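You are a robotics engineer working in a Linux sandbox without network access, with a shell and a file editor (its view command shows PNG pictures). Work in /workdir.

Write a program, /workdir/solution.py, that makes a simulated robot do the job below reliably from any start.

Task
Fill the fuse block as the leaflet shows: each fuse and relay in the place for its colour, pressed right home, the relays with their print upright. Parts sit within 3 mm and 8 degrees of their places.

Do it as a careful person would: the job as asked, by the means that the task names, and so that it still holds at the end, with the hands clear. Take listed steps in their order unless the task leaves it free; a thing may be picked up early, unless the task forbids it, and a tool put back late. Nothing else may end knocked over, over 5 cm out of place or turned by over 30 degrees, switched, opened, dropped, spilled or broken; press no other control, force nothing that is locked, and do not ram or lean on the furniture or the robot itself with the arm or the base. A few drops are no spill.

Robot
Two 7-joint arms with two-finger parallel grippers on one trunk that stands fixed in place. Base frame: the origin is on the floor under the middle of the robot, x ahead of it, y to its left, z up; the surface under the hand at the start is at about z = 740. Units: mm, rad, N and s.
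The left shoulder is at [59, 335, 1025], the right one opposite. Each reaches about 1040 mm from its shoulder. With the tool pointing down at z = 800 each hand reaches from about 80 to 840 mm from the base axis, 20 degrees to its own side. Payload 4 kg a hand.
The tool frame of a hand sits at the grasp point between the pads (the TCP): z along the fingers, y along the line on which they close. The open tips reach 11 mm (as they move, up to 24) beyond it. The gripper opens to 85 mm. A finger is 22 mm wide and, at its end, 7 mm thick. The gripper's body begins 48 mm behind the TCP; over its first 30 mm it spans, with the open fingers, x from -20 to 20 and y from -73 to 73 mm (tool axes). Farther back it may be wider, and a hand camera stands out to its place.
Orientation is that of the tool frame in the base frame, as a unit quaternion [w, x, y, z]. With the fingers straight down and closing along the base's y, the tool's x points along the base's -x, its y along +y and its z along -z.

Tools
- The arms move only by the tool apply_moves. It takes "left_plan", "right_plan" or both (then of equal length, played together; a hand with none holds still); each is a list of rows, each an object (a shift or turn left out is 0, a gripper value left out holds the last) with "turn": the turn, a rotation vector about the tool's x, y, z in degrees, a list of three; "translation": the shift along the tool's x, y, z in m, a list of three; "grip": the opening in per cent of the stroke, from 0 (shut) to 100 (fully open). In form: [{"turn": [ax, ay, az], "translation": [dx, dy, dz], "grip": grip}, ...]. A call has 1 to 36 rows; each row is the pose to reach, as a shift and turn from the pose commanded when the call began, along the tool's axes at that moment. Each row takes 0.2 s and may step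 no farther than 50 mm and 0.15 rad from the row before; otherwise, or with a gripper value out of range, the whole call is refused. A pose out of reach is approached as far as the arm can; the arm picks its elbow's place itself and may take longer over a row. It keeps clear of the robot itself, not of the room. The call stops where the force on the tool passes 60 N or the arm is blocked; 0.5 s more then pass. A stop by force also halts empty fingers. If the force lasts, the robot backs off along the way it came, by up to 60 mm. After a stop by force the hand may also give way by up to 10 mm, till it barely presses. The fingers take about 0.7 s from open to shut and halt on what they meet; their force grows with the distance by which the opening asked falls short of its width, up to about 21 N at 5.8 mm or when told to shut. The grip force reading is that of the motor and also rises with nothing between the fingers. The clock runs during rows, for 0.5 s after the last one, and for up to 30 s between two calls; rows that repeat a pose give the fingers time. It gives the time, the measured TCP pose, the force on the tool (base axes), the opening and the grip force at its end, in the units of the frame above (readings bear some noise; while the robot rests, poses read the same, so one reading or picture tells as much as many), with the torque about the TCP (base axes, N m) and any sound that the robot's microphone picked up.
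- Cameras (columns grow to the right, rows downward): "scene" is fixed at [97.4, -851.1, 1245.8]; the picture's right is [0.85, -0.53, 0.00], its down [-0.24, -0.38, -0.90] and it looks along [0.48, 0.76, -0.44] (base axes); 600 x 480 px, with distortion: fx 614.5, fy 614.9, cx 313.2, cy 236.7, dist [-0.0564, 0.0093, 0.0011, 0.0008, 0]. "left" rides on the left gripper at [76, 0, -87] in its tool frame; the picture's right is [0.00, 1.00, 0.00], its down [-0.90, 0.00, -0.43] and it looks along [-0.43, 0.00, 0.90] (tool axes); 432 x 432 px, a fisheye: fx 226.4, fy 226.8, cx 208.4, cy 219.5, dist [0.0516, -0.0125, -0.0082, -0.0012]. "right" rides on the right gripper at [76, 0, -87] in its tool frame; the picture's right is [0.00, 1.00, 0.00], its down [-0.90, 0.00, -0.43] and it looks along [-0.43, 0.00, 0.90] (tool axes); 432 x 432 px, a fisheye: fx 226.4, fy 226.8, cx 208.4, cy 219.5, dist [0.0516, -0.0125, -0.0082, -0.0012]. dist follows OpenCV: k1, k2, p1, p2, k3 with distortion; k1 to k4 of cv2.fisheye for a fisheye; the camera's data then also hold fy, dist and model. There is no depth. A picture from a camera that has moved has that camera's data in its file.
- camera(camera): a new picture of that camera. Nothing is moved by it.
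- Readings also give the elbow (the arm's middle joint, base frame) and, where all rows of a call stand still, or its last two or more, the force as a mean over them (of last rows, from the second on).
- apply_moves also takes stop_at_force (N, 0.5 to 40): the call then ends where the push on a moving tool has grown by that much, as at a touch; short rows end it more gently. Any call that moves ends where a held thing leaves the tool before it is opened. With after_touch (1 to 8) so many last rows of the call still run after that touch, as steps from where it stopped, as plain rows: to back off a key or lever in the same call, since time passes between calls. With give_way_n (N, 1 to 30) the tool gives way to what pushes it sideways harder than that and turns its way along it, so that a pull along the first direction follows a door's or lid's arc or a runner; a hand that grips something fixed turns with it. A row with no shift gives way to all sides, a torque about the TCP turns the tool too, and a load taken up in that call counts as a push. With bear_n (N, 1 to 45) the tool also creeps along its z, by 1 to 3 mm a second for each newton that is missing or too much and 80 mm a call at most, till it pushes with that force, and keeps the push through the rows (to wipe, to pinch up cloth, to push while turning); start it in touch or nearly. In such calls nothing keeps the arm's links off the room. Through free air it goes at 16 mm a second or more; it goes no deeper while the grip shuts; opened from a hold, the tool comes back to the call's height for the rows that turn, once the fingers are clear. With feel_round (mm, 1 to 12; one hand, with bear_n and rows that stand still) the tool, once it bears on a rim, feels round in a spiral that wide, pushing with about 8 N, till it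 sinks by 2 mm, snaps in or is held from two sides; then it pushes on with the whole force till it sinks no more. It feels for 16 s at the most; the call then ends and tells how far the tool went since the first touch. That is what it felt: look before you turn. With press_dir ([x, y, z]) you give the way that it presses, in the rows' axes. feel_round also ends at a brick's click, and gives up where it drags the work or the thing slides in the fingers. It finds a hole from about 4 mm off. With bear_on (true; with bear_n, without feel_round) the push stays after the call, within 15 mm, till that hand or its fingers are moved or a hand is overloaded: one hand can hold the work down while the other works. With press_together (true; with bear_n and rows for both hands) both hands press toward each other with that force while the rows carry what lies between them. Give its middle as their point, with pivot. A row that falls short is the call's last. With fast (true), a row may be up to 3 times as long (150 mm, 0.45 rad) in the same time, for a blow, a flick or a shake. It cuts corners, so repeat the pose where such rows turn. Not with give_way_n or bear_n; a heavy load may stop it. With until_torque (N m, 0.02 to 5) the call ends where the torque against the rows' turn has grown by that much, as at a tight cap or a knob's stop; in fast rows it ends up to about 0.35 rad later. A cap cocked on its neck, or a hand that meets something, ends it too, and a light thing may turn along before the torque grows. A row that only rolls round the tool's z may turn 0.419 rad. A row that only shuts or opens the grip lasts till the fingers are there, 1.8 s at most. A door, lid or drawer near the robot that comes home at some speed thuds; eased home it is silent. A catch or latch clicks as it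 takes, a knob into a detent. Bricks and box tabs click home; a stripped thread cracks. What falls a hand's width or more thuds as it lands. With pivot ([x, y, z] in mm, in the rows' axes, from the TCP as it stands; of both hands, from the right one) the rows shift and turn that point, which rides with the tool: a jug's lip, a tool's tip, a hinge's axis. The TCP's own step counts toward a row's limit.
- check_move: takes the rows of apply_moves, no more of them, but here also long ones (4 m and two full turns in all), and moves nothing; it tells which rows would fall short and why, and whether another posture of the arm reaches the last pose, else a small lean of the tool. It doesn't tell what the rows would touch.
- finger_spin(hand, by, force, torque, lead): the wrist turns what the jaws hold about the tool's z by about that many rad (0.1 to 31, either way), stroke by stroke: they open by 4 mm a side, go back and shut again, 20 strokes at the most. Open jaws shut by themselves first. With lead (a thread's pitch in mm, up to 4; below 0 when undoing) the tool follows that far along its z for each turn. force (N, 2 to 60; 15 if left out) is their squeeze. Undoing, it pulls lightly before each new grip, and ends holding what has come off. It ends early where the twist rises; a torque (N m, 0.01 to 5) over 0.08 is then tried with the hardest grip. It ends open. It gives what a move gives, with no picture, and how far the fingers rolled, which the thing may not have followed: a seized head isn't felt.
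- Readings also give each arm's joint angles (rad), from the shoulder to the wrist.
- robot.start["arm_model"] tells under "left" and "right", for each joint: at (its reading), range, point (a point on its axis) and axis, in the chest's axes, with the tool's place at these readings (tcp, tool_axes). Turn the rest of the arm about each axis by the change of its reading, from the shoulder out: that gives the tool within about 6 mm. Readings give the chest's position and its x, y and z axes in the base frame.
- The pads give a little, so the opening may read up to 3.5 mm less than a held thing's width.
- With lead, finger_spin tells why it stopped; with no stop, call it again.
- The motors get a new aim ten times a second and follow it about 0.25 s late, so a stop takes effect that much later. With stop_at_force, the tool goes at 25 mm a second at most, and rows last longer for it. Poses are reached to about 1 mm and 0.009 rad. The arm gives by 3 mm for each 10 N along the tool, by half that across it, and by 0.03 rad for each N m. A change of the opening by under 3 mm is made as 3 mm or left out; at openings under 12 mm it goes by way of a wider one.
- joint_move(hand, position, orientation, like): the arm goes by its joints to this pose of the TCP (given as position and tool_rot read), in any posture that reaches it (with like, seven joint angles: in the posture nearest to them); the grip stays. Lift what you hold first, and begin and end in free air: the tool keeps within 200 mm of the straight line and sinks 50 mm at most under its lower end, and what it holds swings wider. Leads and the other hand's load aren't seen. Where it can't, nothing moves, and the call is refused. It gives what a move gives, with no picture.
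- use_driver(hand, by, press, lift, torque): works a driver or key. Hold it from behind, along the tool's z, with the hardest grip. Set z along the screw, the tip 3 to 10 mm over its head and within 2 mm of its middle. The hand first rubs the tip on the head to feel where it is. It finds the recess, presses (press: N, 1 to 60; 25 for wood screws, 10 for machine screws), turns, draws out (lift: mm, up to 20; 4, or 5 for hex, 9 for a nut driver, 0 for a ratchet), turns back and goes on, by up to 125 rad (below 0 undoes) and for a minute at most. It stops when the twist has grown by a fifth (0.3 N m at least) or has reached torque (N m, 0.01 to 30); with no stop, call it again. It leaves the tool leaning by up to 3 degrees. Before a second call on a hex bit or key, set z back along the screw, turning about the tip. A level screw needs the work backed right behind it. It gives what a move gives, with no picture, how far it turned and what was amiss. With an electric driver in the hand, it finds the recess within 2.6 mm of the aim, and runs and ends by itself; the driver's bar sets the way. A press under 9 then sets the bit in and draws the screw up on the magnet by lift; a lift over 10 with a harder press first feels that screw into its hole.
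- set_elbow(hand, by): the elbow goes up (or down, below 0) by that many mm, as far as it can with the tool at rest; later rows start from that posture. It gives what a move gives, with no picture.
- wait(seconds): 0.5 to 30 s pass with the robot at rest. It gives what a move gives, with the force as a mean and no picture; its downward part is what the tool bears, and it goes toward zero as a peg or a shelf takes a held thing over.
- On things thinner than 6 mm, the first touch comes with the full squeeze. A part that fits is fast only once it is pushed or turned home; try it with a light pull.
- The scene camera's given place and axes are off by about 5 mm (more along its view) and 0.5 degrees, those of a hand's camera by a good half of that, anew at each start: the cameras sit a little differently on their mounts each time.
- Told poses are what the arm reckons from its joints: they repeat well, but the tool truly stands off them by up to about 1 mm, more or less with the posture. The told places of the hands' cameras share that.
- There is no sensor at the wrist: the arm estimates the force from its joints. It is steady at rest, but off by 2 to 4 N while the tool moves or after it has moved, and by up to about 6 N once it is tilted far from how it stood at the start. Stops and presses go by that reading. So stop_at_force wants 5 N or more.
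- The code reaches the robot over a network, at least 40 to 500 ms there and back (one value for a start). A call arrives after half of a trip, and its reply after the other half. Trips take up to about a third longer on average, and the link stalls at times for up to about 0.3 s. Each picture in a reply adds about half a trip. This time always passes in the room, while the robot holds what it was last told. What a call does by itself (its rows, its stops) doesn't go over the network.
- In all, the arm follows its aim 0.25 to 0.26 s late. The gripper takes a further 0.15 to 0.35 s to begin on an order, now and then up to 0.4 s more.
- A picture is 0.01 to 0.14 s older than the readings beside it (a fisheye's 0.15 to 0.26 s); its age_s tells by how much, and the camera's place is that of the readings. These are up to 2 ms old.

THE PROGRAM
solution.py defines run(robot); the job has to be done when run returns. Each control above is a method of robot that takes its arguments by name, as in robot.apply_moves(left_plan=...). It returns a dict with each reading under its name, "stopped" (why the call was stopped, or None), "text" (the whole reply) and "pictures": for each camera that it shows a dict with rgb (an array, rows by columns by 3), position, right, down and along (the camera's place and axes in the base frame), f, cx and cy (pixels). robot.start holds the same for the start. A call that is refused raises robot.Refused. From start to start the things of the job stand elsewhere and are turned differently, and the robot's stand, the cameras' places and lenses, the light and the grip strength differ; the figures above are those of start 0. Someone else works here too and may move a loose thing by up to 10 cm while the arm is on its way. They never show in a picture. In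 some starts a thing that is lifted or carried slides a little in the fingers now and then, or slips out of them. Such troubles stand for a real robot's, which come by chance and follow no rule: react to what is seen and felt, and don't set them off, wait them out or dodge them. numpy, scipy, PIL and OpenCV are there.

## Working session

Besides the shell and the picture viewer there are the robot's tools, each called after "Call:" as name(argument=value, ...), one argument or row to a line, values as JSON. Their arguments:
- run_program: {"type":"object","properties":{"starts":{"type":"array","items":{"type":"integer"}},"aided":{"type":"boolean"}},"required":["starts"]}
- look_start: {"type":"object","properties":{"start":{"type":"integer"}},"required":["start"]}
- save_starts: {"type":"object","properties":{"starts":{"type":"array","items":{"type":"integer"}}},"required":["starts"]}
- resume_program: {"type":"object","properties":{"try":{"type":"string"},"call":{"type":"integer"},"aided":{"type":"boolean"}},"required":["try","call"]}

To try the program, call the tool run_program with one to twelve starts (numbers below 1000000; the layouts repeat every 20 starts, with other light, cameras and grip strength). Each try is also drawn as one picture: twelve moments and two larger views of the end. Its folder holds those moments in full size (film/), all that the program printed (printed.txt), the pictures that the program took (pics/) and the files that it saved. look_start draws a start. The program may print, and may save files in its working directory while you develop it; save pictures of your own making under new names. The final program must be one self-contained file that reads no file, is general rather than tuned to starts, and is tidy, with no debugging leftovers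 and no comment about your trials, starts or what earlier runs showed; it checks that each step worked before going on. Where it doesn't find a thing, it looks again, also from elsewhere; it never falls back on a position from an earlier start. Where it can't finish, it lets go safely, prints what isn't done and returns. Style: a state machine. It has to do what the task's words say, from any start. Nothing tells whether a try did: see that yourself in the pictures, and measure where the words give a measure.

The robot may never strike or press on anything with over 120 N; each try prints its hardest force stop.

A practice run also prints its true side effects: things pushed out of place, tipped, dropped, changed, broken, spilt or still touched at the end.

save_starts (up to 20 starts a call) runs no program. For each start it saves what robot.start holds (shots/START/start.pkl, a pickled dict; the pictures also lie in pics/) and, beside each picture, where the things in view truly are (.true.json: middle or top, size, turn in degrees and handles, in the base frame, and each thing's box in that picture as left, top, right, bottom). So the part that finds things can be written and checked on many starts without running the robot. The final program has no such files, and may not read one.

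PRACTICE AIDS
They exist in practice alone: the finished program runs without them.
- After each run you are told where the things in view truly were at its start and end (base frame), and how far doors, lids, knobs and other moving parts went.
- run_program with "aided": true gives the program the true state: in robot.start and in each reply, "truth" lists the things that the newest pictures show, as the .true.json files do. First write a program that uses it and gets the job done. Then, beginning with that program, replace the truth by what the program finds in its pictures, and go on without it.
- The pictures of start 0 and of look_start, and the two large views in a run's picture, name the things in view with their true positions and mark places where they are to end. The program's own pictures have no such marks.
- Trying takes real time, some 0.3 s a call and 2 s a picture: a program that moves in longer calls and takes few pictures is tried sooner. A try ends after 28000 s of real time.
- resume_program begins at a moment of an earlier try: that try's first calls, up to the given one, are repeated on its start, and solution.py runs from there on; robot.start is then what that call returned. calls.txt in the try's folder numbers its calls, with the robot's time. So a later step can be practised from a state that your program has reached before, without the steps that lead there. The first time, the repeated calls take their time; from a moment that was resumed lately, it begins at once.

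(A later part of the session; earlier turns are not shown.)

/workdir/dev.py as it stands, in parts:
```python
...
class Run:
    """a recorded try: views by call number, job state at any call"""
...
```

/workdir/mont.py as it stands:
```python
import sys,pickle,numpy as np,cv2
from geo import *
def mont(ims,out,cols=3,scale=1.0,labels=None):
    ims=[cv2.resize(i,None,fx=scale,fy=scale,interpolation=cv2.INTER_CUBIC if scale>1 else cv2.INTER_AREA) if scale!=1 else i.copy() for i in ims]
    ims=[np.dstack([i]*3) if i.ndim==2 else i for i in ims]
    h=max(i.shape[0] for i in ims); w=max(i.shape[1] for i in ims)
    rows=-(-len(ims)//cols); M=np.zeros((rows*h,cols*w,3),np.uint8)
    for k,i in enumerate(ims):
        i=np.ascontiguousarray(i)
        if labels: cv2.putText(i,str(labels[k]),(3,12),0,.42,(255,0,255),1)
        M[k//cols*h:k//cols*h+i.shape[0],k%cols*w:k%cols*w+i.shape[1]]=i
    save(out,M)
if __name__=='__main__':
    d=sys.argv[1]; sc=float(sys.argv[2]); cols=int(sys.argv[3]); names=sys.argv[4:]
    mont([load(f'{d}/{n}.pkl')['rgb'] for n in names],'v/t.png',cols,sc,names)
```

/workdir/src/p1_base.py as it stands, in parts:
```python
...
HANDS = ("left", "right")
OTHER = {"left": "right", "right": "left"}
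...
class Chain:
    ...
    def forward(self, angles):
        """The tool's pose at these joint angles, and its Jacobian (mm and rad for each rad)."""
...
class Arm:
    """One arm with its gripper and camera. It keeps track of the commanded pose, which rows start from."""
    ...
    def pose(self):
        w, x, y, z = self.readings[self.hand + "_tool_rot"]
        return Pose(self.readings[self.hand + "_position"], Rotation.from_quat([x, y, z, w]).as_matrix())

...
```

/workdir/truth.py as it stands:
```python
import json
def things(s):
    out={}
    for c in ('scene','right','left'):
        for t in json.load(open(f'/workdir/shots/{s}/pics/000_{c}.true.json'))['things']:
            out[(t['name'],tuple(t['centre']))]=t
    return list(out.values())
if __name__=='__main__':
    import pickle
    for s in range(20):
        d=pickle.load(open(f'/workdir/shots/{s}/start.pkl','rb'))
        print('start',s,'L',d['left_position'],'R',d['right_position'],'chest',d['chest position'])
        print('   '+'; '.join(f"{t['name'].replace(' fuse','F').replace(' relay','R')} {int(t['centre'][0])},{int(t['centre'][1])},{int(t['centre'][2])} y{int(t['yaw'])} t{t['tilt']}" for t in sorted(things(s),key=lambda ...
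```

Call:
run_program(
  starts=[0,2,3,4,6,7,8,19],
  aided=true,
)

```text
start 0: the program ran to its end; ended at 913 s after 513 calls; force stops 0; side effects: none; picture: runs/014_start0/film.png
truly, at the start (base frame, mm): orange fuse middle [540.0, 180.0, 765.0], turned 90.0 degrees; yellow fuse middle [440.0, 180.0, 765.0], turned 90.0 degrees; red fuse middle [636.0, 140.0, 744.0], turned -15.0 degrees; green fuse middle [440.0, 252.0, 765.0], turned 90.0 degrees; blue fuse middle [704.0, 238.0, 744.0], turned -7.0 degrees; green fuse middle [550.0, 46.0, 747.0], turned 12.0 degrees; blue fuse middle [494.0, 196.0, 744.0], turned 58.0 degrees; yellow fuse middle [410.0, 21.0, 744.0], turned -35.0 degrees; orange fuse middle [468.0, 44.0, 749.0], turned 117.0 degrees; red fuse middle [685.0, 166.0, 744.0], turned -41.0 degrees; grey relay middle [485.0, -404.0, 754.0], turned 78.0 degrees; white relay middle [368.0, -383.0, 754.0], turned 104.0 degrees; white relay middle [618.0, -419.0, 754.0], turned -148.0 degrees; grey relay middle [532.0, -303.0, 754.0], turned 77.0 degrees; fuse leaflet middle [724.0, -142.0, 873.0], turned -91.0 degrees; fuse stand middle [540.0, 180.0, 750.0], turned -90.0 degrees
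truly, at the end (base frame, mm): orange fuse middle [540.0, 180.0, 765.0], turned 90.0 degrees; yellow fuse middle [500.0, -64.0, 778.0], turned 90.0 degrees; red fuse middle [636.0, 140.0, 744.0], turned -15.0 degrees; green fuse middle [500.0, -2.0, 778.0], turned 90.0 degrees; blue fuse middle [704.0, 238.0, 744.0], turned -7.0 degrees; blue fuse middle [494.0, 196.0, 744.0], turned 58.0 degrees; yellow fuse middle [558.0, -33.0, 778.0], turned 90.0 degrees; orange fuse middle [468.0, 44.0, 749.0], turned 117.0 degrees; red fuse middle [685.0, 166.0, 744.0], turned -41.0 degrees; white relay middle [500.0, -176.0, 781.0], turned 90.0 degrees; relay stand middle [440.0, -405.0, 750.0], turned -90.0 degrees; fuse stand middle [440.0, 180.0, 750.0], turned -90.0 degrees; relay stand middle [570.0, -413.0, 750.0], turned -85.0 degrees; fuse stand middle [540.0, 180.0, 750.0], turned -90.0 degrees
to fill: grey 6, grey 12, white 5, white 13, yellow 2, yellow 8, green 0, green 10, orange 3, orange 7, red 4, red 9, blue 1, blue 11
hand_over: the part has slipped out of the fingers
no green fuse is known that can be taken
no green fuse is known that can be taken
calls 513 sim 912.7 real 1565 cpu 178

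start 2: the program ran to its end; ended at 912 s after 464 calls; force stops 0; side effects: none; picture: runs/014_start2/film.png
truly, at the start (base frame, mm): orange fuse middle [550.0, 241.0, 765.0], turned 90.0 degrees; yellow fuse middle [331.0, 346.0, 744.0], turned 114.0 degrees; red fuse middle [550.0, 169.0, 765.0], turned 90.0 degrees; green fuse middle [575.0, 461.0, 744.0], turned -12.0 degrees; blue fuse middle [550.0, 313.0, 765.0], turned 90.0 degrees; green fuse middle [550.0, 205.0, 765.0], turned 90.0 degrees; blue fuse middle [340.0, 435.0, 744.0], turned 163.0 degrees; yellow fuse middle [351.0, 162.0, 744.0], turned 15.0 degrees; orange fuse middle [384.0, 210.0, 744.0], turned -86.0 degrees; red fuse middle [634.0, 329.0, 744.0], turned 163.0 degrees; grey relay middle [397.0, -317.0, 768.0], turned -18.0 degrees; white relay middle [421.0, -185.0, 754.0], turned 139.0 degrees; white relay middle [608.0, -316.0, 754.0], turned -86.0 degrees; grey relay middle [483.0, -191.0, 754.0], turned -136.0 degrees; fuse stand middle [440.0, 280.0, 750.0], turned -90.0 degrees; fuse stand middle [550.0, 241.0, 750.0], turned -90.0 degrees
truly, at the end (base frame, mm): orange fuse middle [500.0, 5.0, 778.0], turned 90.0 degrees; yellow fuse middle [558.0, 67.0, 778.0], turned 90.0 degrees; red fuse middle [550.0, 169.0, 765.0], turned 90.0 degrees; green fuse middle [558.0, 5.0, 778.0], turned 90.0 degrees; blue fuse middle [550.0, 313.0, 765.0], turned 90.0 degrees; green fuse middle [500.0, 98.0, 779.0], turned 90.0 degrees; blue fuse middle [340.0, 435.0, 744.0], turned 163.0 degrees; yellow fuse middle [500.0, 36.0, 778.0], turned 90.0 degrees; orange fuse middle [423.0, 140.0, 744.0], turned -22.0 degrees; red fuse middle [634.0, 329.0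, 744.0], turned 163.0 degrees; grey relay middle [500.0, -130.0, 781.0], turned 90.0 degrees; white relay middle [500.0, -76.0, 782.0], turned 90.0 degrees; white relay middle [558.0, -130.0, 782.0], turned 90.0 degrees; grey relay middle [558.0, -76.0, 782.0], turned 90.0 degrees; fuse stand middle [440.0, 280.0, 750.0], turned -90.0 degrees; relay stand middle [410.0, -342.0, 750.0], turned -69.0 degrees
to fill: grey 6, grey 12, white 5, white 13, yellow 2, yellow 8, green 0, green 10, orange 3, orange 7, red 4, red 9, blue 1, blue 11
insert: the left arm fell short of its goal
hand_over: the part has slipped out of the fingers
calls 464 sim 911.9 real 1521 cpu 128

start 3: the program ran to its end; ended at 907 s after 424 calls; force stops 0; side effects: none; picture: runs/014_start3/film.png
truly, at the start (base frame, mm): orange fuse middle [499.0, 259.0, 744.0], turned 79.0 degrees; yellow fuse middle [359.0, 226.0, 744.0], turned 86.0 degrees; red fuse middle [617.0, 203.0, 744.0], turned -59.0 degrees; green fuse middle [432.0, 384.0, 744.0], turned -12.0 degrees; blue fuse middle [566.0, 364.0, 744.0], turned 56.0 degrees; green fuse middle [566.0, 210.0, 765.0], turned 95.0 degrees; blue fuse middle [370.0, 318.0, 744.0], turned -45.0 degrees; yellow fuse middle [412.0, 32.0, 744.0], turned 131.0 degrees; orange fuse middle [344.0, 89.0, 744.0], turned -93.0 degrees; red fuse middle [508.0, 410.0, 744.0], turned -136.0 degrees; grey relay middle [368.0, -419.0, 754.0], turned 34.0 degrees; white relay middle [364.0, -263.0, 754.0], turned -126.0 degrees; white relay middle [580.0, -468.0, 754.0], turned 146.0 degrees; grey relay middle [510.0, -254.0, 754.0], turned 66.0 degrees; fuse stand middle [440.0, 230.0, 750.0], turned -90.0 degrees; fuse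 stand middle [563.0, 246.0, 750.0], turned -85.0 degrees
truly, at the end (base frame, mm): orange fuse middle [499.0, 259.0, 744.0], turned 79.0 degrees; yellow fuse middle [500.0, -14.0, 779.0], turned 90.0 degrees; red fuse middle [617.0, 203.0, 744.0], turned -59.0 degrees; green fuse middle [558.0, -45.0, 778.0], turned 90.0 degrees; blue fuse middle [566.0, 364.0, 744.0], turned 56.0 degrees; green fuse middle [500.0, 48.0, 778.0], turned 90.0 degrees; blue fuse middle [370.0, 318.0, 744.0], turned -45.0 degrees; yellow fuse middle [558.0, 17.0, 779.0], turned 90.0 degrees; orange fuse middle [500.0, -45.0, 778.0], turned 90.0 degrees; red fuse middle [508.0, 410.0, 744.0], turned -136.0 degrees; grey relay middle [500.0, -180.0, 782.0], turned 90.0 degrees; white relay middle [558.0, -180.0, 782.0], turned 90.0 degrees; white relay middle [500.0, -126.0, 782.0], turned 90.0 degrees; grey relay middle [558.0, -126.0, 782.0], turned 90.0 degrees; fuse stand middle [440.0, 230.0, 750.0], turned -90.0 degrees; fuse stand middle [563.0, 246.0, 750.0], turned -85.0 degrees
to fill: grey 6, grey 12, white 5, white 13, yellow 2, yellow 8, green 0, green 10, orange 3, orange 7, red 4, red 9, blue 1, blue 11
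calls 424 sim 906.9 real 1419 cpu 94

start 4: the program ran to its end; ended at 919 s after 475 calls; force stops 0; side effects: none; picture: runs/014_start4/film.png
truly, at the start (base frame, mm): orange fuse middle [590.0, 180.0, 765.0], turned 90.0 degrees; yellow fuse middle [404.0, 145.0, 744.0], turned -58.0 degrees; red fuse middle [551.0, 50.0, 747.0], turned 140.0 degrees; green fuse middle [403.0, 252.0, 744.0], turned 124.0 degrees; blue fuse middle [611.0, 326.0, 744.0], turned 5.0 degrees; green fuse middle [543.0, 140.0, 744.0], turned -102.0 degrees; blue fuse middle [448.0, 183.0, 744.0], turned 82.0 degrees; yellow fuse middle [440.0, -58.0, 744.0], turned -16.0 degrees; orange fuse middle [404.0, 74.0, 744.0], turned -101.0 degrees; red fuse middle [543.0, 183.0, 744.0], turned -171.0 degrees; grey relay middle [444.0, -429.0, 754.0], turned -88.0 degrees; white relay middle [445.0, -302.0, 754.0], turned 146.0 degrees; white relay middle [550.0, -497.0, 754.0], turned 173.0 degrees; grey relay middle [729.0, -413.0, 754.0], turned -167.0 degrees; fuse stand middle [490.0, 180.0, 750.0], turned -90.0 degrees; fuse stand middle [590.0, 180.0, 750.0], turned -90.0 degrees
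truly, at the end (base frame, mm): orange fuse middle [590.0, 180.0, 765.0], turned 90.0 degrees; yellow fuse middle [608.0, -33.0, 778.0], turned 90.0 degrees; red fuse middle [551.0, 50.0, 747.0], turned 140.0 degrees; green fuse middle [550.0, -2.0, 778.0], turned 90.0 degrees; blue fuse middle [611.0, 326.0, 744.0], turned 5.0 degrees; green fuse middle [608.0, -95.0, 778.0], turned 90.0 degrees; blue fuse middle [448.0, 183.0, 744.0], turned 82.0 degrees; yellow fuse middle [550.0, -64.0, 778.0], turned -90.0 degrees; orange fuse middle [404.0, 74.0, 744.0], turned -101.0 degrees; red fuse middle [552.0, 324.0, 744.0], turned 167.0 degrees; grey relay middle [608.0, -176.0, 782.0], turned 90.0 degrees; white relay middle [550.0, -176.0, 782.0], turned 89.0 degrees; white relay middle [608.0, -230.0, 782.0], turned 89.0 degrees; grey relay middle [550.0, -229.0, 782.0], turned 90.0 degrees; fuse leaflet middle [783.0, -66.0, 873.0], turned -93.0 degrees; fuse stand middle [490.0, 180.0, 750.0], turned -90.0 degrees
to fill: grey 6, grey 12, white 5, white 13, yellow 2, yellow 8, green 0, green 10, orange 3, orange 7, red 4, red 9, blue 1, blue 11
calls 475 sim 918.7 real 1546 cpu 111

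start 6: the program ran to its end; ended at 918 s after 374 calls; force stops 0; side effects: fb fuse3 is still touched; picture: runs/014_start6/film.png
truly, at the start (base frame, mm): orange fuse middle [490.0, 280.0, 765.0], turned 90.0 degrees; yellow fuse middle [390.0, 280.0, 765.0], turned 90.0 degrees; red fuse middle [477.0, 153.0, 748.0], turned 90.0 degrees; green fuse middle [347.0, 356.0, 744.0], turned -93.0 degrees; blue fuse middle [659.0, 310.0, 744.0], turned -136.0 degrees; green fuse middle [548.0, 226.0, 744.0], turned -135.0 degrees; blue fuse middle [436.0, 296.0, 744.0], turned -86.0 degrees; yellow fuse middle [311.0, 227.0, 744.0], turned 104.0 degrees; orange fuse middle [340.0, 91.0, 744.0], turned 166.0 degrees; red fuse middle [592.0, 300.0, 744.0], turned -84.0 degrees; grey relay middle [300.0, -204.0, 768.0], turned 57.0 degrees; white relay middle [440.0, -183.0, 754.0], turned 13.0 degrees; white relay middle [584.0, -329.0, 754.0], turned -111.0 degrees; grey relay middle [575.0, -274.0, 754.0], turned 21.0 degrees; relay stand middle [317.0, -177.0, 750.0], turned -123.0 degrees; fuse leaflet middle [680.0, -20.0, 873.0], turned -89.0 degrees
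truly, at the end (base frame, mm): orange fuse middle [490.0, 280.0, 765.0], turned 90.0 degrees; yellow fuse middle [450.0, 36.0, 779.0], turned 90.0 degrees; red fuse middle [477.0, 153.0, 748.0], turned 90.0 degrees; green fuse middle [339.0, -14.0, 850.0], turned 85.0 degrees; blue fuse middle [659.0, 310.0, 744.0], turned -136.0 degrees; green fuse middle [450.0, 98.0, 778.0], turned 90.0 degrees; blue fuse middle [436.0, 296.0, 744.0], turned -86.0 degrees; yellow fuse middle [508.0, 67.0, 778.0], turned 90.0 degrees; orange fuse middle [340.0, 91.0, 744.0], turned 166.0 degrees; red fuse middle [592.0, 300.0, 744.0], turned -84.0 degrees; grey relay middle [450.0, -130.0, 782.0], turned 90.0 degrees; white relay middle [508.0, -130.0, 782.0], turned 90.0 degrees; white relay middle [450.0, -76.0, 782.0], turned 90.0 degrees; grey relay middle [508.0, -76.0, 782.0], turned 90.0 degrees; relay stand middle [317.0, -177.0, 750.0], turned -123.0 degrees; relay stand middle [490.0, -305.0, 750.0], turned -90.0 degrees
to fill: grey 6, grey 12, white 5, white 13, yellow 2, yellow 8, green 0, green 10, orange 3, orange 7, red 4, red 9, blue 1, blue 11
calls 374 sim 918.1 real 1381 cpu 95

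start 7: the program ran to its end; ended at 905 s after 436 calls; force stops 0; side effects: none; picture: runs/014_start7/film.png
truly, at the start (base frame, mm): orange fuse middle [537.0, 373.0, 744.0], turned 128.0 degrees; yellow fuse middle [410.0, 319.0, 744.0], turned -114.0 degrees; red fuse middle [535.0, 309.0, 744.0], turned 178.0 degrees; green fuse middle [489.0, 435.0, 746.0], turned 95.0 degrees; blue fuse middle [695.0, 353.0, 744.0], turned 176.0 degrees; green fuse middle [641.0, 245.0, 744.0], turned 169.0 degrees; blue fuse middle [490.0, 366.0, 765.0], turned 90.0 degrees; yellow fuse middle [422.0, 259.0, 744.0], turned -82.0 degrees; orange fuse middle [471.0, 113.0, 744.0], turned -44.0 degrees; red fuse middle [590.0, 366.0, 765.0], turned 90.0 degrees; grey relay middle [436.0, -297.0, 754.0], turned 34.0 degrees; white relay middle [437.0, -127.0, 754.0], turned 38.0 degrees; white relay middle [569.0, -262.0, 754.0], turned 62.0 degrees; grey relay middle [576.0, -168.0, 754.0], turned -17.0 degrees; fuse stand middle [490.0, 330.0, 750.0], turned -90.0 degrees; fuse stand middle [590.0, 330.0, 750.0], turned -90.0 degrees
truly, at the end (base frame, mm): orange fuse middle [537.0, 373.0, 744.0], turned 128.0 degrees; yellow fuse middle [608.0, 117.0, 778.0], turned -90.0 degrees; red fuse middle [535.0, 309.0, 744.0], turned 178.0 degrees; green fuse middle [608.0, 55.0, 778.0], turned 90.0 degrees; blue fuse middle [695.0, 353.0, 744.0], turned 176.0 degrees; green fuse middle [550.0, 148.0, 778.0], turned 90.0 degrees; blue fuse middle [490.0, 366.0, 765.0], turned 90.0 degrees; yellow fuse middle [550.0, 86.0, 778.0], turned 90.0 degrees; orange fuse middle [471.0, 113.0, 744.0], turned -44.0 degrees; red fuse middle [590.0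, 366.0, 765.0], turned 90.0 degrees; grey relay middle [550.0, -80.0, 782.0], turned 90.0 degrees; white relay middle [550.0, -26.0, 782.0], turned 90.0 degrees; white relay middle [608.0, -80.0, 782.0], turned 90.0 degrees; grey relay middle [608.0, -26.0, 782.0], turned 90.0 degrees; fuse stand middle [490.0, 330.0, 750.0], turned -90.0 degrees; fuse stand middle [590.0, 330.0, 750.0], turned -90.0 degrees
to fill: grey 6, grey 12, white 5, white 13, yellow 2, yellow 8, green 0, green 10, orange 3, orange 7, red 4, red 9, blue 1, blue 11
the grey relay didn't go into its socket
calls 436 sim 905.3 real 1437 cpu 97

start 8: the program ran to its end; ended at 900 s after 458 calls; force stops 0; side effects: none; picture: runs/014_start8/film.png
truly, at the start (base frame, mm): orange fuse middle [681.0, 242.0, 744.0], turned -116.0 degrees; yellow fuse middle [400.0, 244.0, 744.0], turned 1.0 degrees; red fuse middle [545.0, 165.0, 744.0], turned -9.0 degrees; green fuse middle [400.0, 330.0, 744.0], turned -72.0 degrees; blue fuse middle [596.0, 323.0, 744.0], turned 165.0 degrees; green fuse middle [590.0, 144.0, 765.0], turned 90.0 degrees; blue fuse middle [471.0, 346.0, 744.0], turned 126.0 degrees; yellow fuse middle [462.0, -3.0, 744.0], turned 31.0 degrees; orange fuse middle [447.0, 150.0, 744.0], turned -95.0 degrees; red fuse middle [533.0, 321.0, 744.0], turned 160.0 degrees; grey relay middle [422.0, -411.0, 754.0], turned 100.0 degrees; white relay middle [520.0, -295.0, 754.0], turned -11.0 degrees; white relay middle [660.0, -467.0, 768.0], turned 121.0 degrees; grey relay middle [654.0, -374.0, 754.0], turned -57.0 degrees; fuse stand middle [490.0, 180.0, 750.0], turned -90.0 degrees; fuse stand middle [590.0, 180.0, 750.0], turned -90.0 degrees
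truly, at the end (base frame, mm): orange fuse middle [550.0, -95.0, 778.0], turned 90.0 degrees; yellow fuse middle [550.0, -64.0, 778.0], turned 90.0 degrees; red fuse middle [545.0, 165.0, 744.0], turned -9.0 degrees; green fuse middle [608.0, -95.0, 778.0], turned 90.0 degrees; blue fuse middle [596.0, 323.0, 744.0], turned 165.0 degrees; green fuse middle [550.0, -2.0, 778.0], turned 90.0 degrees; blue fuse middle [471.0, 346.0, 744.0], turned 126.0 degrees; yellow fuse middle [608.0, -33.0, 778.0], turned -90.0 degrees; orange fuse middle [447.0, 150.0, 744.0], turned -95.0 degrees; red fuse middle [533.0, 321.0, 744.0], turned 160.0 degrees; grey relay middle [550.0, -230.0, 782.0], turned 90.0 degrees; white relay middle [608.0, -230.0, 782.0], turned 90.0 degrees; white relay middle [550.0, -176.0, 782.0], turned 90.0 degrees; grey relay middle [608.0, -176.0, 782.0], turned 90.0 degrees; fuse stand middle [490.0, 180.0, 750.0], turned -90.0 degrees; fuse leaflet middle [774.0, -74.0, 873.0], turned -94.0 degrees
to fill: grey 6, grey 12, white 5, white 13, yellow 2, yellow 8, green 0, green 10, orange 3, orange 7, red 4, red 9, blue 1, blue 11
hand_over: the left arm was stopped: stopped in row 10 (left hand): the arm was blocked (upper arm on something outside); the commanded pose is now the measured one
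calls 458 sim 900.4 real 1451 cpu 96

start 19: the program ran to its end; ended at 908 s after 438 calls; force stops 0; side effects: fb fuse8 is still touched; picture: runs/014_start19/film.png
truly, at the start (base frame, mm): orange fuse middle [691.0, 346.0, 744.0], turned 127.0 degrees; yellow fuse middle [490.0, 342.0, 744.0], turned 69.0 degrees; red fuse middle [522.0, 267.0, 744.0], turned -22.0 degrees; green fuse middle [421.0, 498.0, 744.0], turned 66.0 degrees; blue fuse middle [540.0, 452.0, 765.0], turned 90.0 degrees; green fuse middle [619.0, 250.0, 744.0], turned -105.0 degrees; blue fuse middle [374.0, 370.0, 744.0], turned 58.0 degrees; yellow fuse middle [328.0, 179.0, 744.0], turned 11.0 degrees; orange fuse middle [423.0, 232.0, 744.0], turned 154.0 degrees; red fuse middle [540.0, 416.0, 765.0], turned 90.0 degrees; grey relay middle [356.0, -196.0, 754.0], turned -99.0 degrees; white relay middle [366.0, -96.0, 754.0], turned 91.0 degrees; white relay middle [523.0, -211.0, 768.0], turned 55.0 degrees; grey relay middle [559.0, -158.0, 768.0], turned 55.0 degrees; fuse stand middle [440.0, 380.0, 750.0], turned -90.0 degrees; fuse stand middle [540.0, 380.0, 750.0], turned -90.0 degrees
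truly, at the end (base frame, mm): orange fuse middle [691.0, 346.0, 744.0], turned 127.0 degrees; yellow fuse middle [500.0, 136.0, 778.0], turned 90.0 degrees; red fuse middle [522.0, 267.0, 744.0], turned -22.0 degrees; green fuse middle [500.0, 198.0, 778.0], turned 90.0 degrees; blue fuse middle [540.0, 452.0, 765.0], turned 90.0 degrees; green fuse middle [558.0, 105.0, 778.0], turned 90.0 degrees; blue fuse middle [374.0, 370.0, 744.0], turned 58.0 degrees; yellow fuse middle [558.0, 167.0, 778.0], turned -90.0 degrees; orange fuse middle [423.0, 233.0, 788.0], turned 153.0 degrees; red fuse middle [540.0, 416.0, 765.0], turned 90.0 degrees; grey relay middle [558.0, 24.0, 782.0], turned 90.0 degrees; white relay middle [558.0, -30.0, 782.0], turned 90.0 degrees; white relay middle [500.0, 24.0, 782.0], turned 90.0 degrees; grey relay middle [500.0, -30.0, 782.0], turned 90.0 degrees; fuse stand middle [440.0, 380.0, 750.0], turned -90.0 degrees; fuse stand middle [540.0, 380.0, 750.0], turned -90.0 degrees
to fill: grey 6, grey 12, white 5, white 13, yellow 2, yellow 8, green 0, green 10, orange 3, orange 7, red 4, red 9, blue 1, blue 11
insert: the left arm fell short of its goal
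calls 438 sim 907.5 real 1447 cpu 112
```

```bash
cd /workdir
cat > tr.sh <<'E'
#!/bin/bash
# tr.sh folder pattern before after
grep -n -B${3:-8} -A${4:-3} -E "$2" /workdir/runs/$1/notes.txt | sed 's/the commanded pose is now the measured one//; s/apply //; s/stopped in row/row/; s/the force on the tool changed by as much as was asked/TOUCH/; s/the commanded pose now lie.*//' | cut -c1-${5:-230}
E
chmod +x tr.sh; ./tr.sh 014_start8 TROUBLE 14 6; ./tr.sh 014_start2 'fell short' 9 2;  ./tr.sh 014_start19 'fell short' 9 2; grep -h '^roll' runs/014*/notes.txt | awk '{printf "%s:%.2f ",$2,$3}'; grep -h -o 'the [a-z]* upper arm[^=]*\|the [a-z]* [a-z]* leant[^=]*' runs/014*/notes.txt
```

```text
378-   [317] r 3 t 634.3 p [549.8, -63.5, 899.9] F [-1.7, -0.6, 0.9] op 18.4 q [0.51, 0.7, 0.02, 1.31, -0.01, 1.12, -0.49] 
379-   [318] joint r 0 t 636.2 p [414.6, -31.8, 900.0] F [-1.0, 0.9, 0.1] op 18.4 q [0.69, 0.51, -0.02, 1.68, 0.01, 0.95, -0.16] 
380-   [319] r 3 t 637.5 p [414.7, -32.2, 822.2] F [-2.1, 0.2, -0.7] op 41.6 q [0.68, 0.64, -0.02, 1.76, 0.02, 0.74, -0.16] 
381-   [320] camera right
382-   [321] r 3 t 639.1 p [461.7, -3.8, 814.4] F [-0.8, -1.3, 0.4] op 41.6 q [0.67, 0.74, -0.02, 1.57, 0.02, 0.83, -0.14] 
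383-   [322] camera right
384-pick t639.1 n322 yellow s8 at [454.8  -5.4 744.1] pins [ 9.  5. -1.] sc 2.60 pass right cost 1.3 op 41.0 h 31
385-   [323] r 2 t 640.8 p [459.7, -2.3, 808.9] F [0.0, 0.0, 1.2] op 41.6 q [0.67, 0.75, -0.02, 1.57, 0.02, 0.82, -0.15] 
386-   [324] r 12 stop_at_force t 643.8 p [460.1, -2.0, 764.9] F [-1.2, 0.2, 0.9] op 41.6 q [0.68, 0.83, -0.02, 1.6, 0.02, 0.72, -0.15] 
387-   [325] r 1 t 645.1 p [460.0, -2.1, 764.9] F [-1.4, 0.2, 1.0] op 29.2 q [0.68, 0.82, -0.02, 1.6, 0.02, 0.72, -0.15] 
388-   [326] r 4 t 646.6 p [459.8, -2.0, 809.7] F [-1.2, 0.1, 0.0] op 29.2 q [0.67, 0.75, -0.02, 1.57, 0.02, 0.82, -0.15] 
389-hand_over t646.6 n326 yellow s8 at [454.8  -5.4 744.1] pins [ 9.  5. -1.] sc 2.60 held [-6.4  0.  20.7] [57. -0.  3.]
390-   [327] REFUSED joint_move it found no way there; nothing moved
391-   [328] l 19 t 650.2 p [445.1, 179.1, 898.2] F [-1.0, 0.3, 0.9] op 38.1 q [-0.87, 0.66, -1.07, 2.32, -0.66, 0.1, -0.32] row 10 (left hand): the arm was blocked (upper arm on something outside);  the left upper arm leant on so
392:TROUBLE the left arm was stopped: row 10 (left hand): the arm was blocked (upper arm on something outside); 
393-recover t650.2 n328 yellow s8 at [454.8  -5.4 744.1] pins [ 9.  5. -1.] sc 2.60 held [-6.4  0.  20.7] [57. -0.  3.]
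394-   [329] r 1 t 651.1 p [459.6, -1.1, 809.5] F [-0.5, 0.3, 0.1] op 29.2 q [0.68, 0.75, -0.02, 1.57, 0.02, 0.82, -0.15]  hardest press of base, trunk or arm so far=54 N
395-   [330] r 4 t 652.6 p [459.3, -1.0, 864.3] F [-1.1, 0.0, 0.3] op 29.2 q [0.67, 0.67, -0.02, 1.52, 0.02, 0.95, -0.15]  hardest press of base, trunk or arm so far=54 N
396-lay_down t652.6 n330 yellow s8 at [454.8  -5.4 744.1] pins [ 9.  5. -1.] sc 2.60 held [-6.4  0.  20.7] [57. -0.  3.]
397-   [331] joint l 0 t 656.1 p [449.1, 289.9, 900.0] F [1.7, 0.3, 1.5] op 38.1 q [0.1, 0.38, 0.0, 1.91, -0.0, 0.85, -0.1]  hardest press of base, trunk or arm so far=54 N
398-   [332] l 2 t 657.2 p [449.1, 289.8, 899.0] F [1.7, 0.0, 1.3] op 38.1 q [0.1, 0.38, 0.0, 1.91, -0.0, 0.85, -0.1]  hardest press of base, trunk or arm so far=54 N
217-   [188] r 3 t 385.4 p [388.9, -67.2, 878.8] F [-1.8, 1.0, 1.2] op 36.8 q [0.71, 0.46, 0.05, 1.85, -0.03, 0.83, -2.22] 
218-   [189] camera right
219-roll 180 0.22067226249623695
220-insert t385.4 n189 white s5 at [ 424.9 -187.3  753.9] pins [-8.  7. -0.] sc 1.83 held [ 0.6  0.  18.8] [ 0.  0. 57.]
221-   [190] r 11 t 388.8 p [398.5, -431.4, 899.4] F [-1.2, 0.3, -0.1] op 36.8 q [-0.15, 0.3, 0.18, 2.04, -0.07, 0.81, -1.2] 
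222-   [191] l 3 t 390.0 p [388.4, -2.4, 899.7] F [-2.5, 1.2, -1.4] op 28.0 q [-0.13, 1.14, -0.25, 2.18, -1.59, 1.34, 1.74] 
223-   [192] REFUSED joint_move it found no way there; nothing moved
224-   [193] l 28 t 393.0 p [416.5, -20.9, 899.6] F [0.9, 0.5, -2.0] op 28.0 q [-0.39, 1.64, -1.09, 2.53, -2.76, 1.13, 2.46] 
225-   [194] l 21 t 393.8 p [416.5, -20.7, 900.5] F [0.0, 0.6, -2.1] op 28.0 q [-0.39, 1.67, -1.14, 2.53, -2.81, 1.13, 2.51] 
226:TROUBLE the left arm fell short of its goal
227-recover t393.8 n194 white s5 at [ 424.9 -187.3  753.9] pins [-8.  7. -0.] sc 1.83 held [ 0.6  0.  18.8] [ 0.  0. 57.]
228-   [195] l 1 t 394.6 p [416.4, -20.8, 900.3] F [-1.4, 1.1, -2.9] op 28.0 q [-0.39, 1.67, -1.14, 2.53, -2.81, 1.13, 2.51] 
157-   [139] r 3 t 274.8 p [388.5, 33.2, 879.8] F [0.0, 0.6, -0.9] op 36.8 q [0.82, 0.59, -0.02, 1.6, 0.02, 0.95, -2.41] 
158-   [140] camera right
159-roll 180 0.21679293701214153
160-insert t274.8 n140 grey s12 at [ 358.3 -190.   754.3] pins [ -1. -10.   0.] sc 1.71 held [ 0.5  0.  19.3] [ 0.  0. 57.]
161-   [141] r 11 t 278.5 p [398.2, -330.8, 899.2] F [0.5, 0.5, -1.6] op 36.8 q [0.06, 0.28, 0.07, 2.08, -0.03, 0.79, -1.53] 
162-   [142] l 3 t 279.7 p [388.0, 98.5, 900.4] F [1.0, -1.9, -0.9] op 28.0 q [-0.43, 1.14, -0.25, 2.15, -1.27, 1.32, 1.63] 
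163-   [143] REFUSED joint_move it found no way there; nothing moved
164-   [144] l 28 t 282.3 p [427.3, 82.1, 901.4] F [2.4, -2.4, -1.4] op 28.0 q [-0.57, 1.27, -0.61, 2.53, -2.12, 1.1, 1.84] 
165-   [145] l 22 t 283.4 p [429.2, 81.4, 901.1] F [1.7, -2.2, -1.4] op 28.0 q [-0.72, 1.42, -0.84, 2.53, -2.28, 0.88, 2.04] 
166:TROUBLE the left arm fell short of its goal
167-recover t283.4 n145 grey s12 at [ 358.3 -190.   754.3] pins [ -1. -10.   0.] sc 1.71 held [ 0.5  0.  19.3] [ 0.  0. 57.]
168-   [146] l 1 t 284.3 p [429.1, 81.3, 901.0] F [1.7, -2.2, -1.5] op 28.0 q [-0.72, 1.41, -0.84, 2.53, -2.28, 0.88, 2.04] 
180:0.26 180:0.25 180:0.28 180:0.30 90:0.26 180:0.22 180:0.29 90:0.24 180:0.31 180:0.10 180:0.17 180:0.22 180:0.29 180:0.35 180:0.24 180:0.27 180:0.26 180:0.35 180:0.28 180:0.17 180:0.21 180:0.25 90:0.26 180:0.25 180:0.30 180:0.29 180:0.26 0:0.20 180:0.34 180:0.19 180:0.26 180:0.28 180:0.26 0:0.25 180:0.25 the left upper arm leant on something, up to 55 N
```

View /workdir/runs/014_start8/film.png

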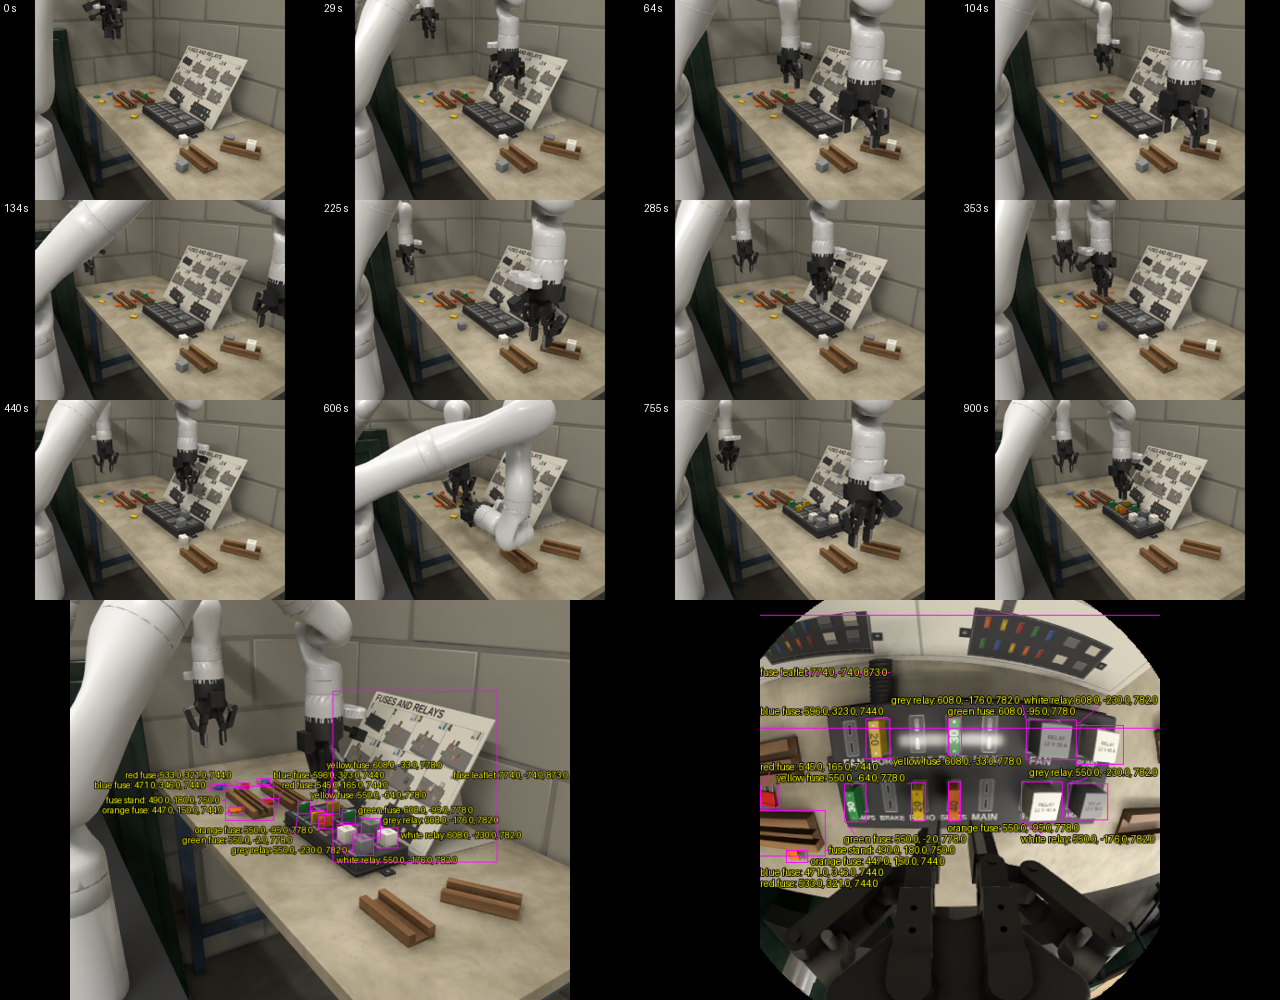

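```bash
cd /workdir
cat > t21.py <<'E'
from dev import *
rows=[]
for f in sorted(glob.glob('/workdir/runs/014_*'))+['/workdir/runs/012_start9']:
    R=Run(f); rd=dict(R.log[0][2]); arms={h:Arm(None,h,rd) for h in HANDS}
    for n,(name,kw,r) in enumerate(R.log):
        if name=='joint_move':
            a=arms[kw['hand']]; q0=a.angles; q1=np.array(kw['like']); o=arms[OTHER[a.hand]]
            P=[a.chain.forward(q0+(q1-q0)*t)[0] for t in np.linspace(0,1,21)]; X=np.array([p.pos for p in P])
            d=X[-1]-X[0]; u=np.clip((X-X[0])@d/(d@d+1e-9),0,1); dev=np.linalg.norm(X-X[0]-u[:,None]*d,axis=1).max()
            sink=min(X[0,2],X[-1,2])-X[:,2].min(); other=np.linalg.norm(X-o.pose.pos,axis=1).min()
            ref='refused' in r
            rows.append((ref,dev,sink,other,0 if ref else r['time']-rd['time'],np.abs(q1-q0).max(),0 if ref else np.abs(np.array(r[a.hand+'_joint angles'])-q1).max()))
            if ref: print(f[-7:],n,a.hand[0],q0,q1,X[0].round(),X[-1].round(),'dev %.0f sink %.0f other %.0f'%(dev,sink,other))
        if name!='camera' and 'refused' not in r: rd.update(r)
A=np.array(rows); ok=A[A[:,0]==0]
print(len(A),len(ok)); 
for k,nm in ((1,'dev'),(2,'sink'),(3,'other'),(4,'time'),(6,'qerr')): print(nm,np.percentile(ok[:,k],[0,5,50,90,97,100]))
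print(ok[np.argsort(-ok[:,2])[:8]]); print(ok[np.argsort(-ok[:,1])[:8]]); print(ok[np.argsort(-ok[:,6])[:5]])
E
python3 t21.py
```

```text
_start0 193 r [-0.5   1.13 -0.2   2.12 -1.17  1.36  1.59] [ 0.3   0.63 -0.    1.46  0.    1.06 -0.29] [ 388. -138.  900.] [ 559. -176.  900.] dev 91 sink 83 other 423
start19 143 l [-0.43  1.14 -0.25  2.15 -1.27  1.32  1.63] [ 0.55  0.77 -0.    1.18  0.    1.19  2.59] [388.  99. 901.] [558.  24. 900.] dev 92 sink 91 other 388
start19 181 l [-0.25  1.11 -0.02  2.15 -1.33  1.52  1.68] [ 0.55  0.77 -0.    1.18 -0.    1.19  2.59] [389.  99. 900.] [557.  24. 900.] dev 82 sink 82 other 388
start19 218 r [ 0.23  1.11 -0.02  2.15 -1.8   1.58  1.7 ] [ 0.67  0.73 -0.    1.27 -0.    1.15 -0.67] [389.  61. 900.] [501.  25. 900.] dev 123 sink 61 other 416
_start2 192 l [-0.13  1.14 -0.25  2.18 -1.59  1.34  1.74] [ 0.74  0.81 -0.    1.11  0.    1.22  2.4 ] [389.  -2. 899.] [501. -77. 900.] dev 100 sink 79 other 369
_start2 196 l [-0.39  1.67 -1.14  2.53 -2.81  1.13  2.51] [ 0.82  0.55 -0.    1.61  0.    0.98 -0.82] [416. -21. 900.] [388. -21. 900.] dev 249 sink 65 other 316
_start6 99 r [ 0.5   0.14  0.01  2.26 -0.    0.74 -1.06] [-0.07  1.15  0.    2.33 -1.51  1.55  1.91] [ 300. -202.  901.] [339. -39. 900.] dev 160 sink 35 other 503
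_start7 117 l [-0.24  1.13 -0.23  2.02 -1.42  1.37  1.53] [ 0.69  0.91 -0.    0.89 -0.    1.34  2.45] [439.  49. 899.] [550. -80. 900.] dev 96 sink 81 other 316
_start7 134 l [-0.1   1.1  -0.03  2.02 -1.48  1.54  1.55] [ 0.69  0.92 -0.    0.89 -0.01  1.35  2.45] [440.  49. 901.] [546. -80. 900.] dev 98 sink 73 other 315
_start7 211 l [-0.24  1.13 -0.22  2.02 -1.42  1.37  1.53] [ 0.63  0.82 -0.    1.08  0.    1.24  2.52] [439.  49. 900.] [550. -26. 900.] dev 92 sink 78 other 368
_start8 327 l [ 0.16  0.38  0.08  1.92 -0.04  0.85 -1.63] [-0.13  1.1   0.    2.02 -1.44  1.57  1.55] [450. 289. 899.] [439.  70. 900.] dev 120 sink 50 other 117
_start9 158 r [-0.03  1.07 -0.15  1.88 -1.56  1.36  1.37] [ 0.66  1.06 -0.    0.57  0.    1.51 -0.66] [487.  11. 901.] [601.  87. 901.] dev 82 sink 66 other 349
379 367
dev [  0.01   0.57  48.53  98.45 117.93 297.48]
sink [  0.     0.     0.    74.1   83.98 122.33]
other [ 62.63 194.   414.1  655.66 780.09 866.89]
time [ 1.5  2.8  6.6 12.4 15.8 16. ]
qerr [0.   0.   0.02 0.04 0.06 1.14]
[[  0.   133.09 122.33 422.53   7.5    2.22   0.01]
 [  0.    96.02  95.16 339.66   9.     1.27   0.04]
 [  0.    98.44  94.29 340.07   9.     1.62   0.01]
 [  0.    93.49  92.67 359.92   8.9    2.6    0.02]
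 [  0.   100.28  90.73 308.1    9.4    2.71   0.02]
 [  0.    91.38  90.37 388.54   8.8    1.61   0.06]
 [  0.    87.52  87.4  361.59   7.8    2.11   0.01]
 [  0.    87.79  86.64 357.06   7.6    2.22   0.01]]
[[  0.   297.48   0.   409.84   8.1    2.52   0.03]
 [  0.   171.42  68.5  326.82   9.2    2.69   0.02]
 [  0.   158.21  58.3  408.47   8.7    2.47   0.03]
 [  0.   144.51  56.72 410.76   8.6    2.35   0.02]
 [  0.   133.09 122.33 422.53   7.5    2.22   0.01]
 [  0.   127.13  39.9  511.15   7.7    2.11   0.02]
 [  0.   126.75  47.86 553.69  10.5    3.35   0.03]
 [  0.   126.13  58.06 419.32   8.2    2.29   0.01]]
[[  0.    20.71   0.   202.41   7.2    3.52   1.14]
 [  0.    30.5    0.   410.07  11.     3.56   0.07]
 [  0.    42.16   0.   419.68   7.7    2.44   0.07]
 [  0.    28.46   0.   494.72  11.7    3.81   0.07]
 [  0.    89.09  85.66 339.58   8.1    1.48   0.07]]
```

```bash
cd /workdir && grep -v '^   \[' runs/014_start0/notes.txt | cut -c1-175 | sed -n '/slipped/,$p' | tail -32;  ./tr.sh 014_start0 slipped 4 1; ./tr.sh 014_start2 slipped 4 8;  grep -n bear_n runs/014_start7/notes.txt | cut -c1-100,250-600 | head -3; for s in 0 2 3 4 6 7 8 19; do grep -h 'first touch' runs/014_start$s/notes.txt | sed 's/.*first touch=//' | cut -c1-40 | tr '\n' ';' ; echo; done
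```

```text
TROUBLE the part has slipped out of the fingers
recover t748.1 n398 green s10 at [550.4  50.4 747.8] pins [ 0. 10. -1.] sc 2.58 held [-5.9  0.  21.7] [57.  0. -0.]
search t750.3 n400 green s10 at [550.4  50.4 747.8] pins [ 0. 10. -1.] sc 2.58
choose t770.7 n415 
survey t770.7 n415 green s10 at [550.4  50.4 747.8] pins [ 0. 10. -1.] sc 2.58
choose t839.8 n465 
survey t839.8 n465 green s10 at [550.4  50.4 747.8] pins [ 0. 10. -1.] sc 2.58
474-   [395] r 4 t 746.7 p [387.9, -194.0, 849.8] F [3.0, 2.5, 1.4] op 21.6 q [-0.58, 1.24, -0.11, 1.98, -1.03, 1.44, 1.59] 
475-   [396] camera right
476-   [397] camera left
477-   [398] r 2 t 748.1 p [387.5, -179.9, 849.7] F [3.9, 2.7, 0.7] op 21.6 q [-0.56, 1.25, -0.13, 2.0, -1.06, 1.41, 1.61] row 1 (left hand): the held thing left the tool;  heard=thud
478:TROUBLE the part has slipped out of the fingers
479-recover t748.1 n398 green s10 at [550.4  50.4 747.8] pins [ 0. 10. -1.] sc 2.58 held [-5.9  0.  21.7] [57.  0. -0.]
526-   [437] joint r 0 t 863.5 p [389.1, -211.0, 900.2] F [-2.4, 2.8, 1.3] op 17.2 q [-0.55, 1.1, -0.03, 2.03, -1.03, 1.55, 1.54] 
527-   [438] r 3 t 864.7 p [388.8, -210.9, 850.1] F [-2.1, 3.0, 3.4] op 22.4 q [-0.55, 1.24, -0.03, 1.97, -1.03, 1.51, 1.6] 
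528-   [439] l 4 t 866.1 p [372.2, 216.3, 900.5] F [-0.5, 1.2, -2.4] op 29.2 q [0.36, 0.26, 0.01, 2.09, 0.0, 0.79, 1.15] 
529-   [440] joint l 0 t 873.3 p [401.1, 63.5, 902.3] F [-1.7, 0.4, 0.4] op 0.0 q [0.67, 0.45, 0.01, 1.77, -0.01, 0.92, -1.24] stopped (left hand): the held thing left the tool;  heard=thud
530:TROUBLE the part has slipped out of the fingers
531-recover t873.3 n440 orange s7 at [371.8 222.2 744.2] pins [  1. -10.  -1.] sc 2.75 held [-6.4  0.  19.9] [57.  0.  3.]
532-   [441] l 1 t 874.1 p [401.3, 63.7, 902.4] F [-1.8, 0.4, 0.2] op 0.0 q [0.67, 0.45, 0.01, 1.77, -0.01, 0.92, -1.24] 
533-   [442] r 4 t 875.5 p [388.2, -266.0, 850.3] F [-1.2, 2.4, 0.9] op 22.4 q [-0.64, 1.23, 0.01, 1.87, -0.93, 1.6, 1.54] 
534-search t875.5 n442 orange s7 at [371.8 222.2 744.2] pins [  1. -10.  -1.] sc 2.75
535-   [443] r 3 t 876.7 p [388.2, -265.7, 900.0] F [-2.1, 1.5, -0.1] op 22.4 q [-0.63, 1.1, 0.02, 1.93, -0.94, 1.64, 1.49] 
536-   [444] joint r 0 t 881.0 p [399.1, -430.7, 900.5] F [-3.4, 0.0, -1.0] op 22.4 q [-0.27, 0.3, 0.02, 2.03, -0.01, 0.81, 0.3] 
537-   [445] r 2 t 882.0 p [398.9, -430.6, 899.5] F [-3.4, 0.1, -0.3] op 22.4 q [-0.27, 0.3, 0.02, 2.03, -0.01, 0.81, 0.3] 
538-   [446] joint l 0 t 883.7 p [328.6, -16.4, 899.8] F [0.2, 0.7, -1.8] op 0.0 q [0.91, 0.47, -0.0, 1.76, 0.01, 0.92, -0.92] 
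134:   [122] apply l 3 bear_n t 222.5 p [558.3, -65.8, 819.1] F [-1.6, 0.9, 10.0] op 28.1 q [0.64, 0
155:   [139] apply l 3 bear_n t 255.9 p [546.8, -80.3, 808.2] F [-0.9, 0.1, 2.0] op 28.1 q [0.75, 1.sured one the left tool went since the first touch=[1.2, 0.0, -11.0] heard=snap
201:   [177] apply l 3 bear_n t 359.7 p [608.6, -26.2, 803.4] F [-1.5, 0.5, 1.8] op 28.1 q [0.55, 1.asured one the left tool went since the first touch=[-0.1, -0.1, -7.7] heard=snap
[-2.0, 1.0, -11.2] heard=snap;[-0.5, 0.3, -10.3] heard=snap;[-2.1, 0.8, -11.0] heard=snap;[0.2, 0.1, -7.6] heard=snap;[-0.2, -0.5, -8.8] heard=snap;[0.0, 0.2, -9.0] heard=snap;[0.1, -0.4, -8.9] heard=snap;
[-0.2, -1.9, -11.0] heard=snap;[-1.7, 1.5, -11.0] heard=snap;[0.4, -1.3, -11.0] heard=snap;[-0.8, 0.2, -10.2] heard=snap;[-0.9, -1.5, -13.0] heard=snap;[-1.1, -1.8, -13.0] heard=snap;[0.3, 1.3, -12.9] heard=snap;[-0.3, 0.0, -9.4] heard=snap;[0.0, 1.0, -13.0] heard=snap;
[-0.2, 0.3, -10.1] heard=snap;[-0.2, 0.0, -10.0] heard=snap;[-4.1, -1.9, -10.9] heard=snap;[-0.9, 0.7, -10.5] heard=snap;[-3.1, -1.9, -12.8] heard=snap;[-3.3, -2.9, -12.9] heard=snap;[-0.1, 0.0, -10.0] heard=snap;[-2.9, -2.9, -13.1] heard=snap;[-2.7, -1.0, -12.9] heard=snap;
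[-1.6, 0.6, -10.8] heard=snap;[-2.0, 0.0, -11.0] heard=snap;[-1.7, -0.4, -10.8] heard=snap;[-1.6, -0.7, -10.7] heard=snap;[0.1, -0.4, -8.8] heard=snap;[-1.3, 0.3, -12.4] heard=snap;[-1.2, 0.3, -12.6] heard=snap;[-1.5, 0.1, -12.5] heard=snap;
[-1.9, -1.0, -10.9] heard=snap;[-0.2, 0.0, -7.8] heard=snap;[0.1, -0.1, -7.5] heard=snap;[-0.7, 0.8, -10.6] heard=snap;[2.1, 0.2, -12.8] heard=snap;[-1.1, 0.1, -12.0] heard=snap;[-0.4, 0.0, -11.7] heard=snap;
[8.2, 14.1, 0.0];[1.2, 0.0, -11.0] heard=snap;[-0.1, -0.1, -7.7] heard=snap;[-0.1, -0.1, -7.5] heard=snap;[0.1, 0.0, -7.5] heard=snap;[-1.1, -0.3, -12.8] heard=snap;[-0.2, 0.4, -9.4] heard=snap;[0.2, 0.3, -9.2] heard=snap;[0.6, -0.8, -13.5] heard=snap;
[1.7, -1.1, -11.0] heard=snap;[0.1, 0.1, -7.6] heard=snap;[-0.6, -0.7, -10.3] heard=snap;[0.0, 0.2, -7.3] heard=snap;[0.0, 0.3, -9.1] heard=snap;[-0.2, 0.2, -10.6] heard=snap hardest pr;[-0.2, 0.2, -8.9] heard=snap hardest pre;[0.4, -1.4, -13.0] heard=snap hardest pr;[0.2, 0.2, -9.2] heard=snap hardest pres;
[-0.3, -0.3, -10.2] heard=snap;[0.5, -0.5, -3.4];[0.1, 0.1, -7.7] heard=snap;[-0.1, 0.2, -7.7] heard=snap;[-0.1, -0.2, -8.9] heard=snap;[-1.0, -0.6, -12.2] heard=snap;[-1.4, -0.6, -12.6] heard=snap;[-0.4, 0.1, -10.8] heard=snap;
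```

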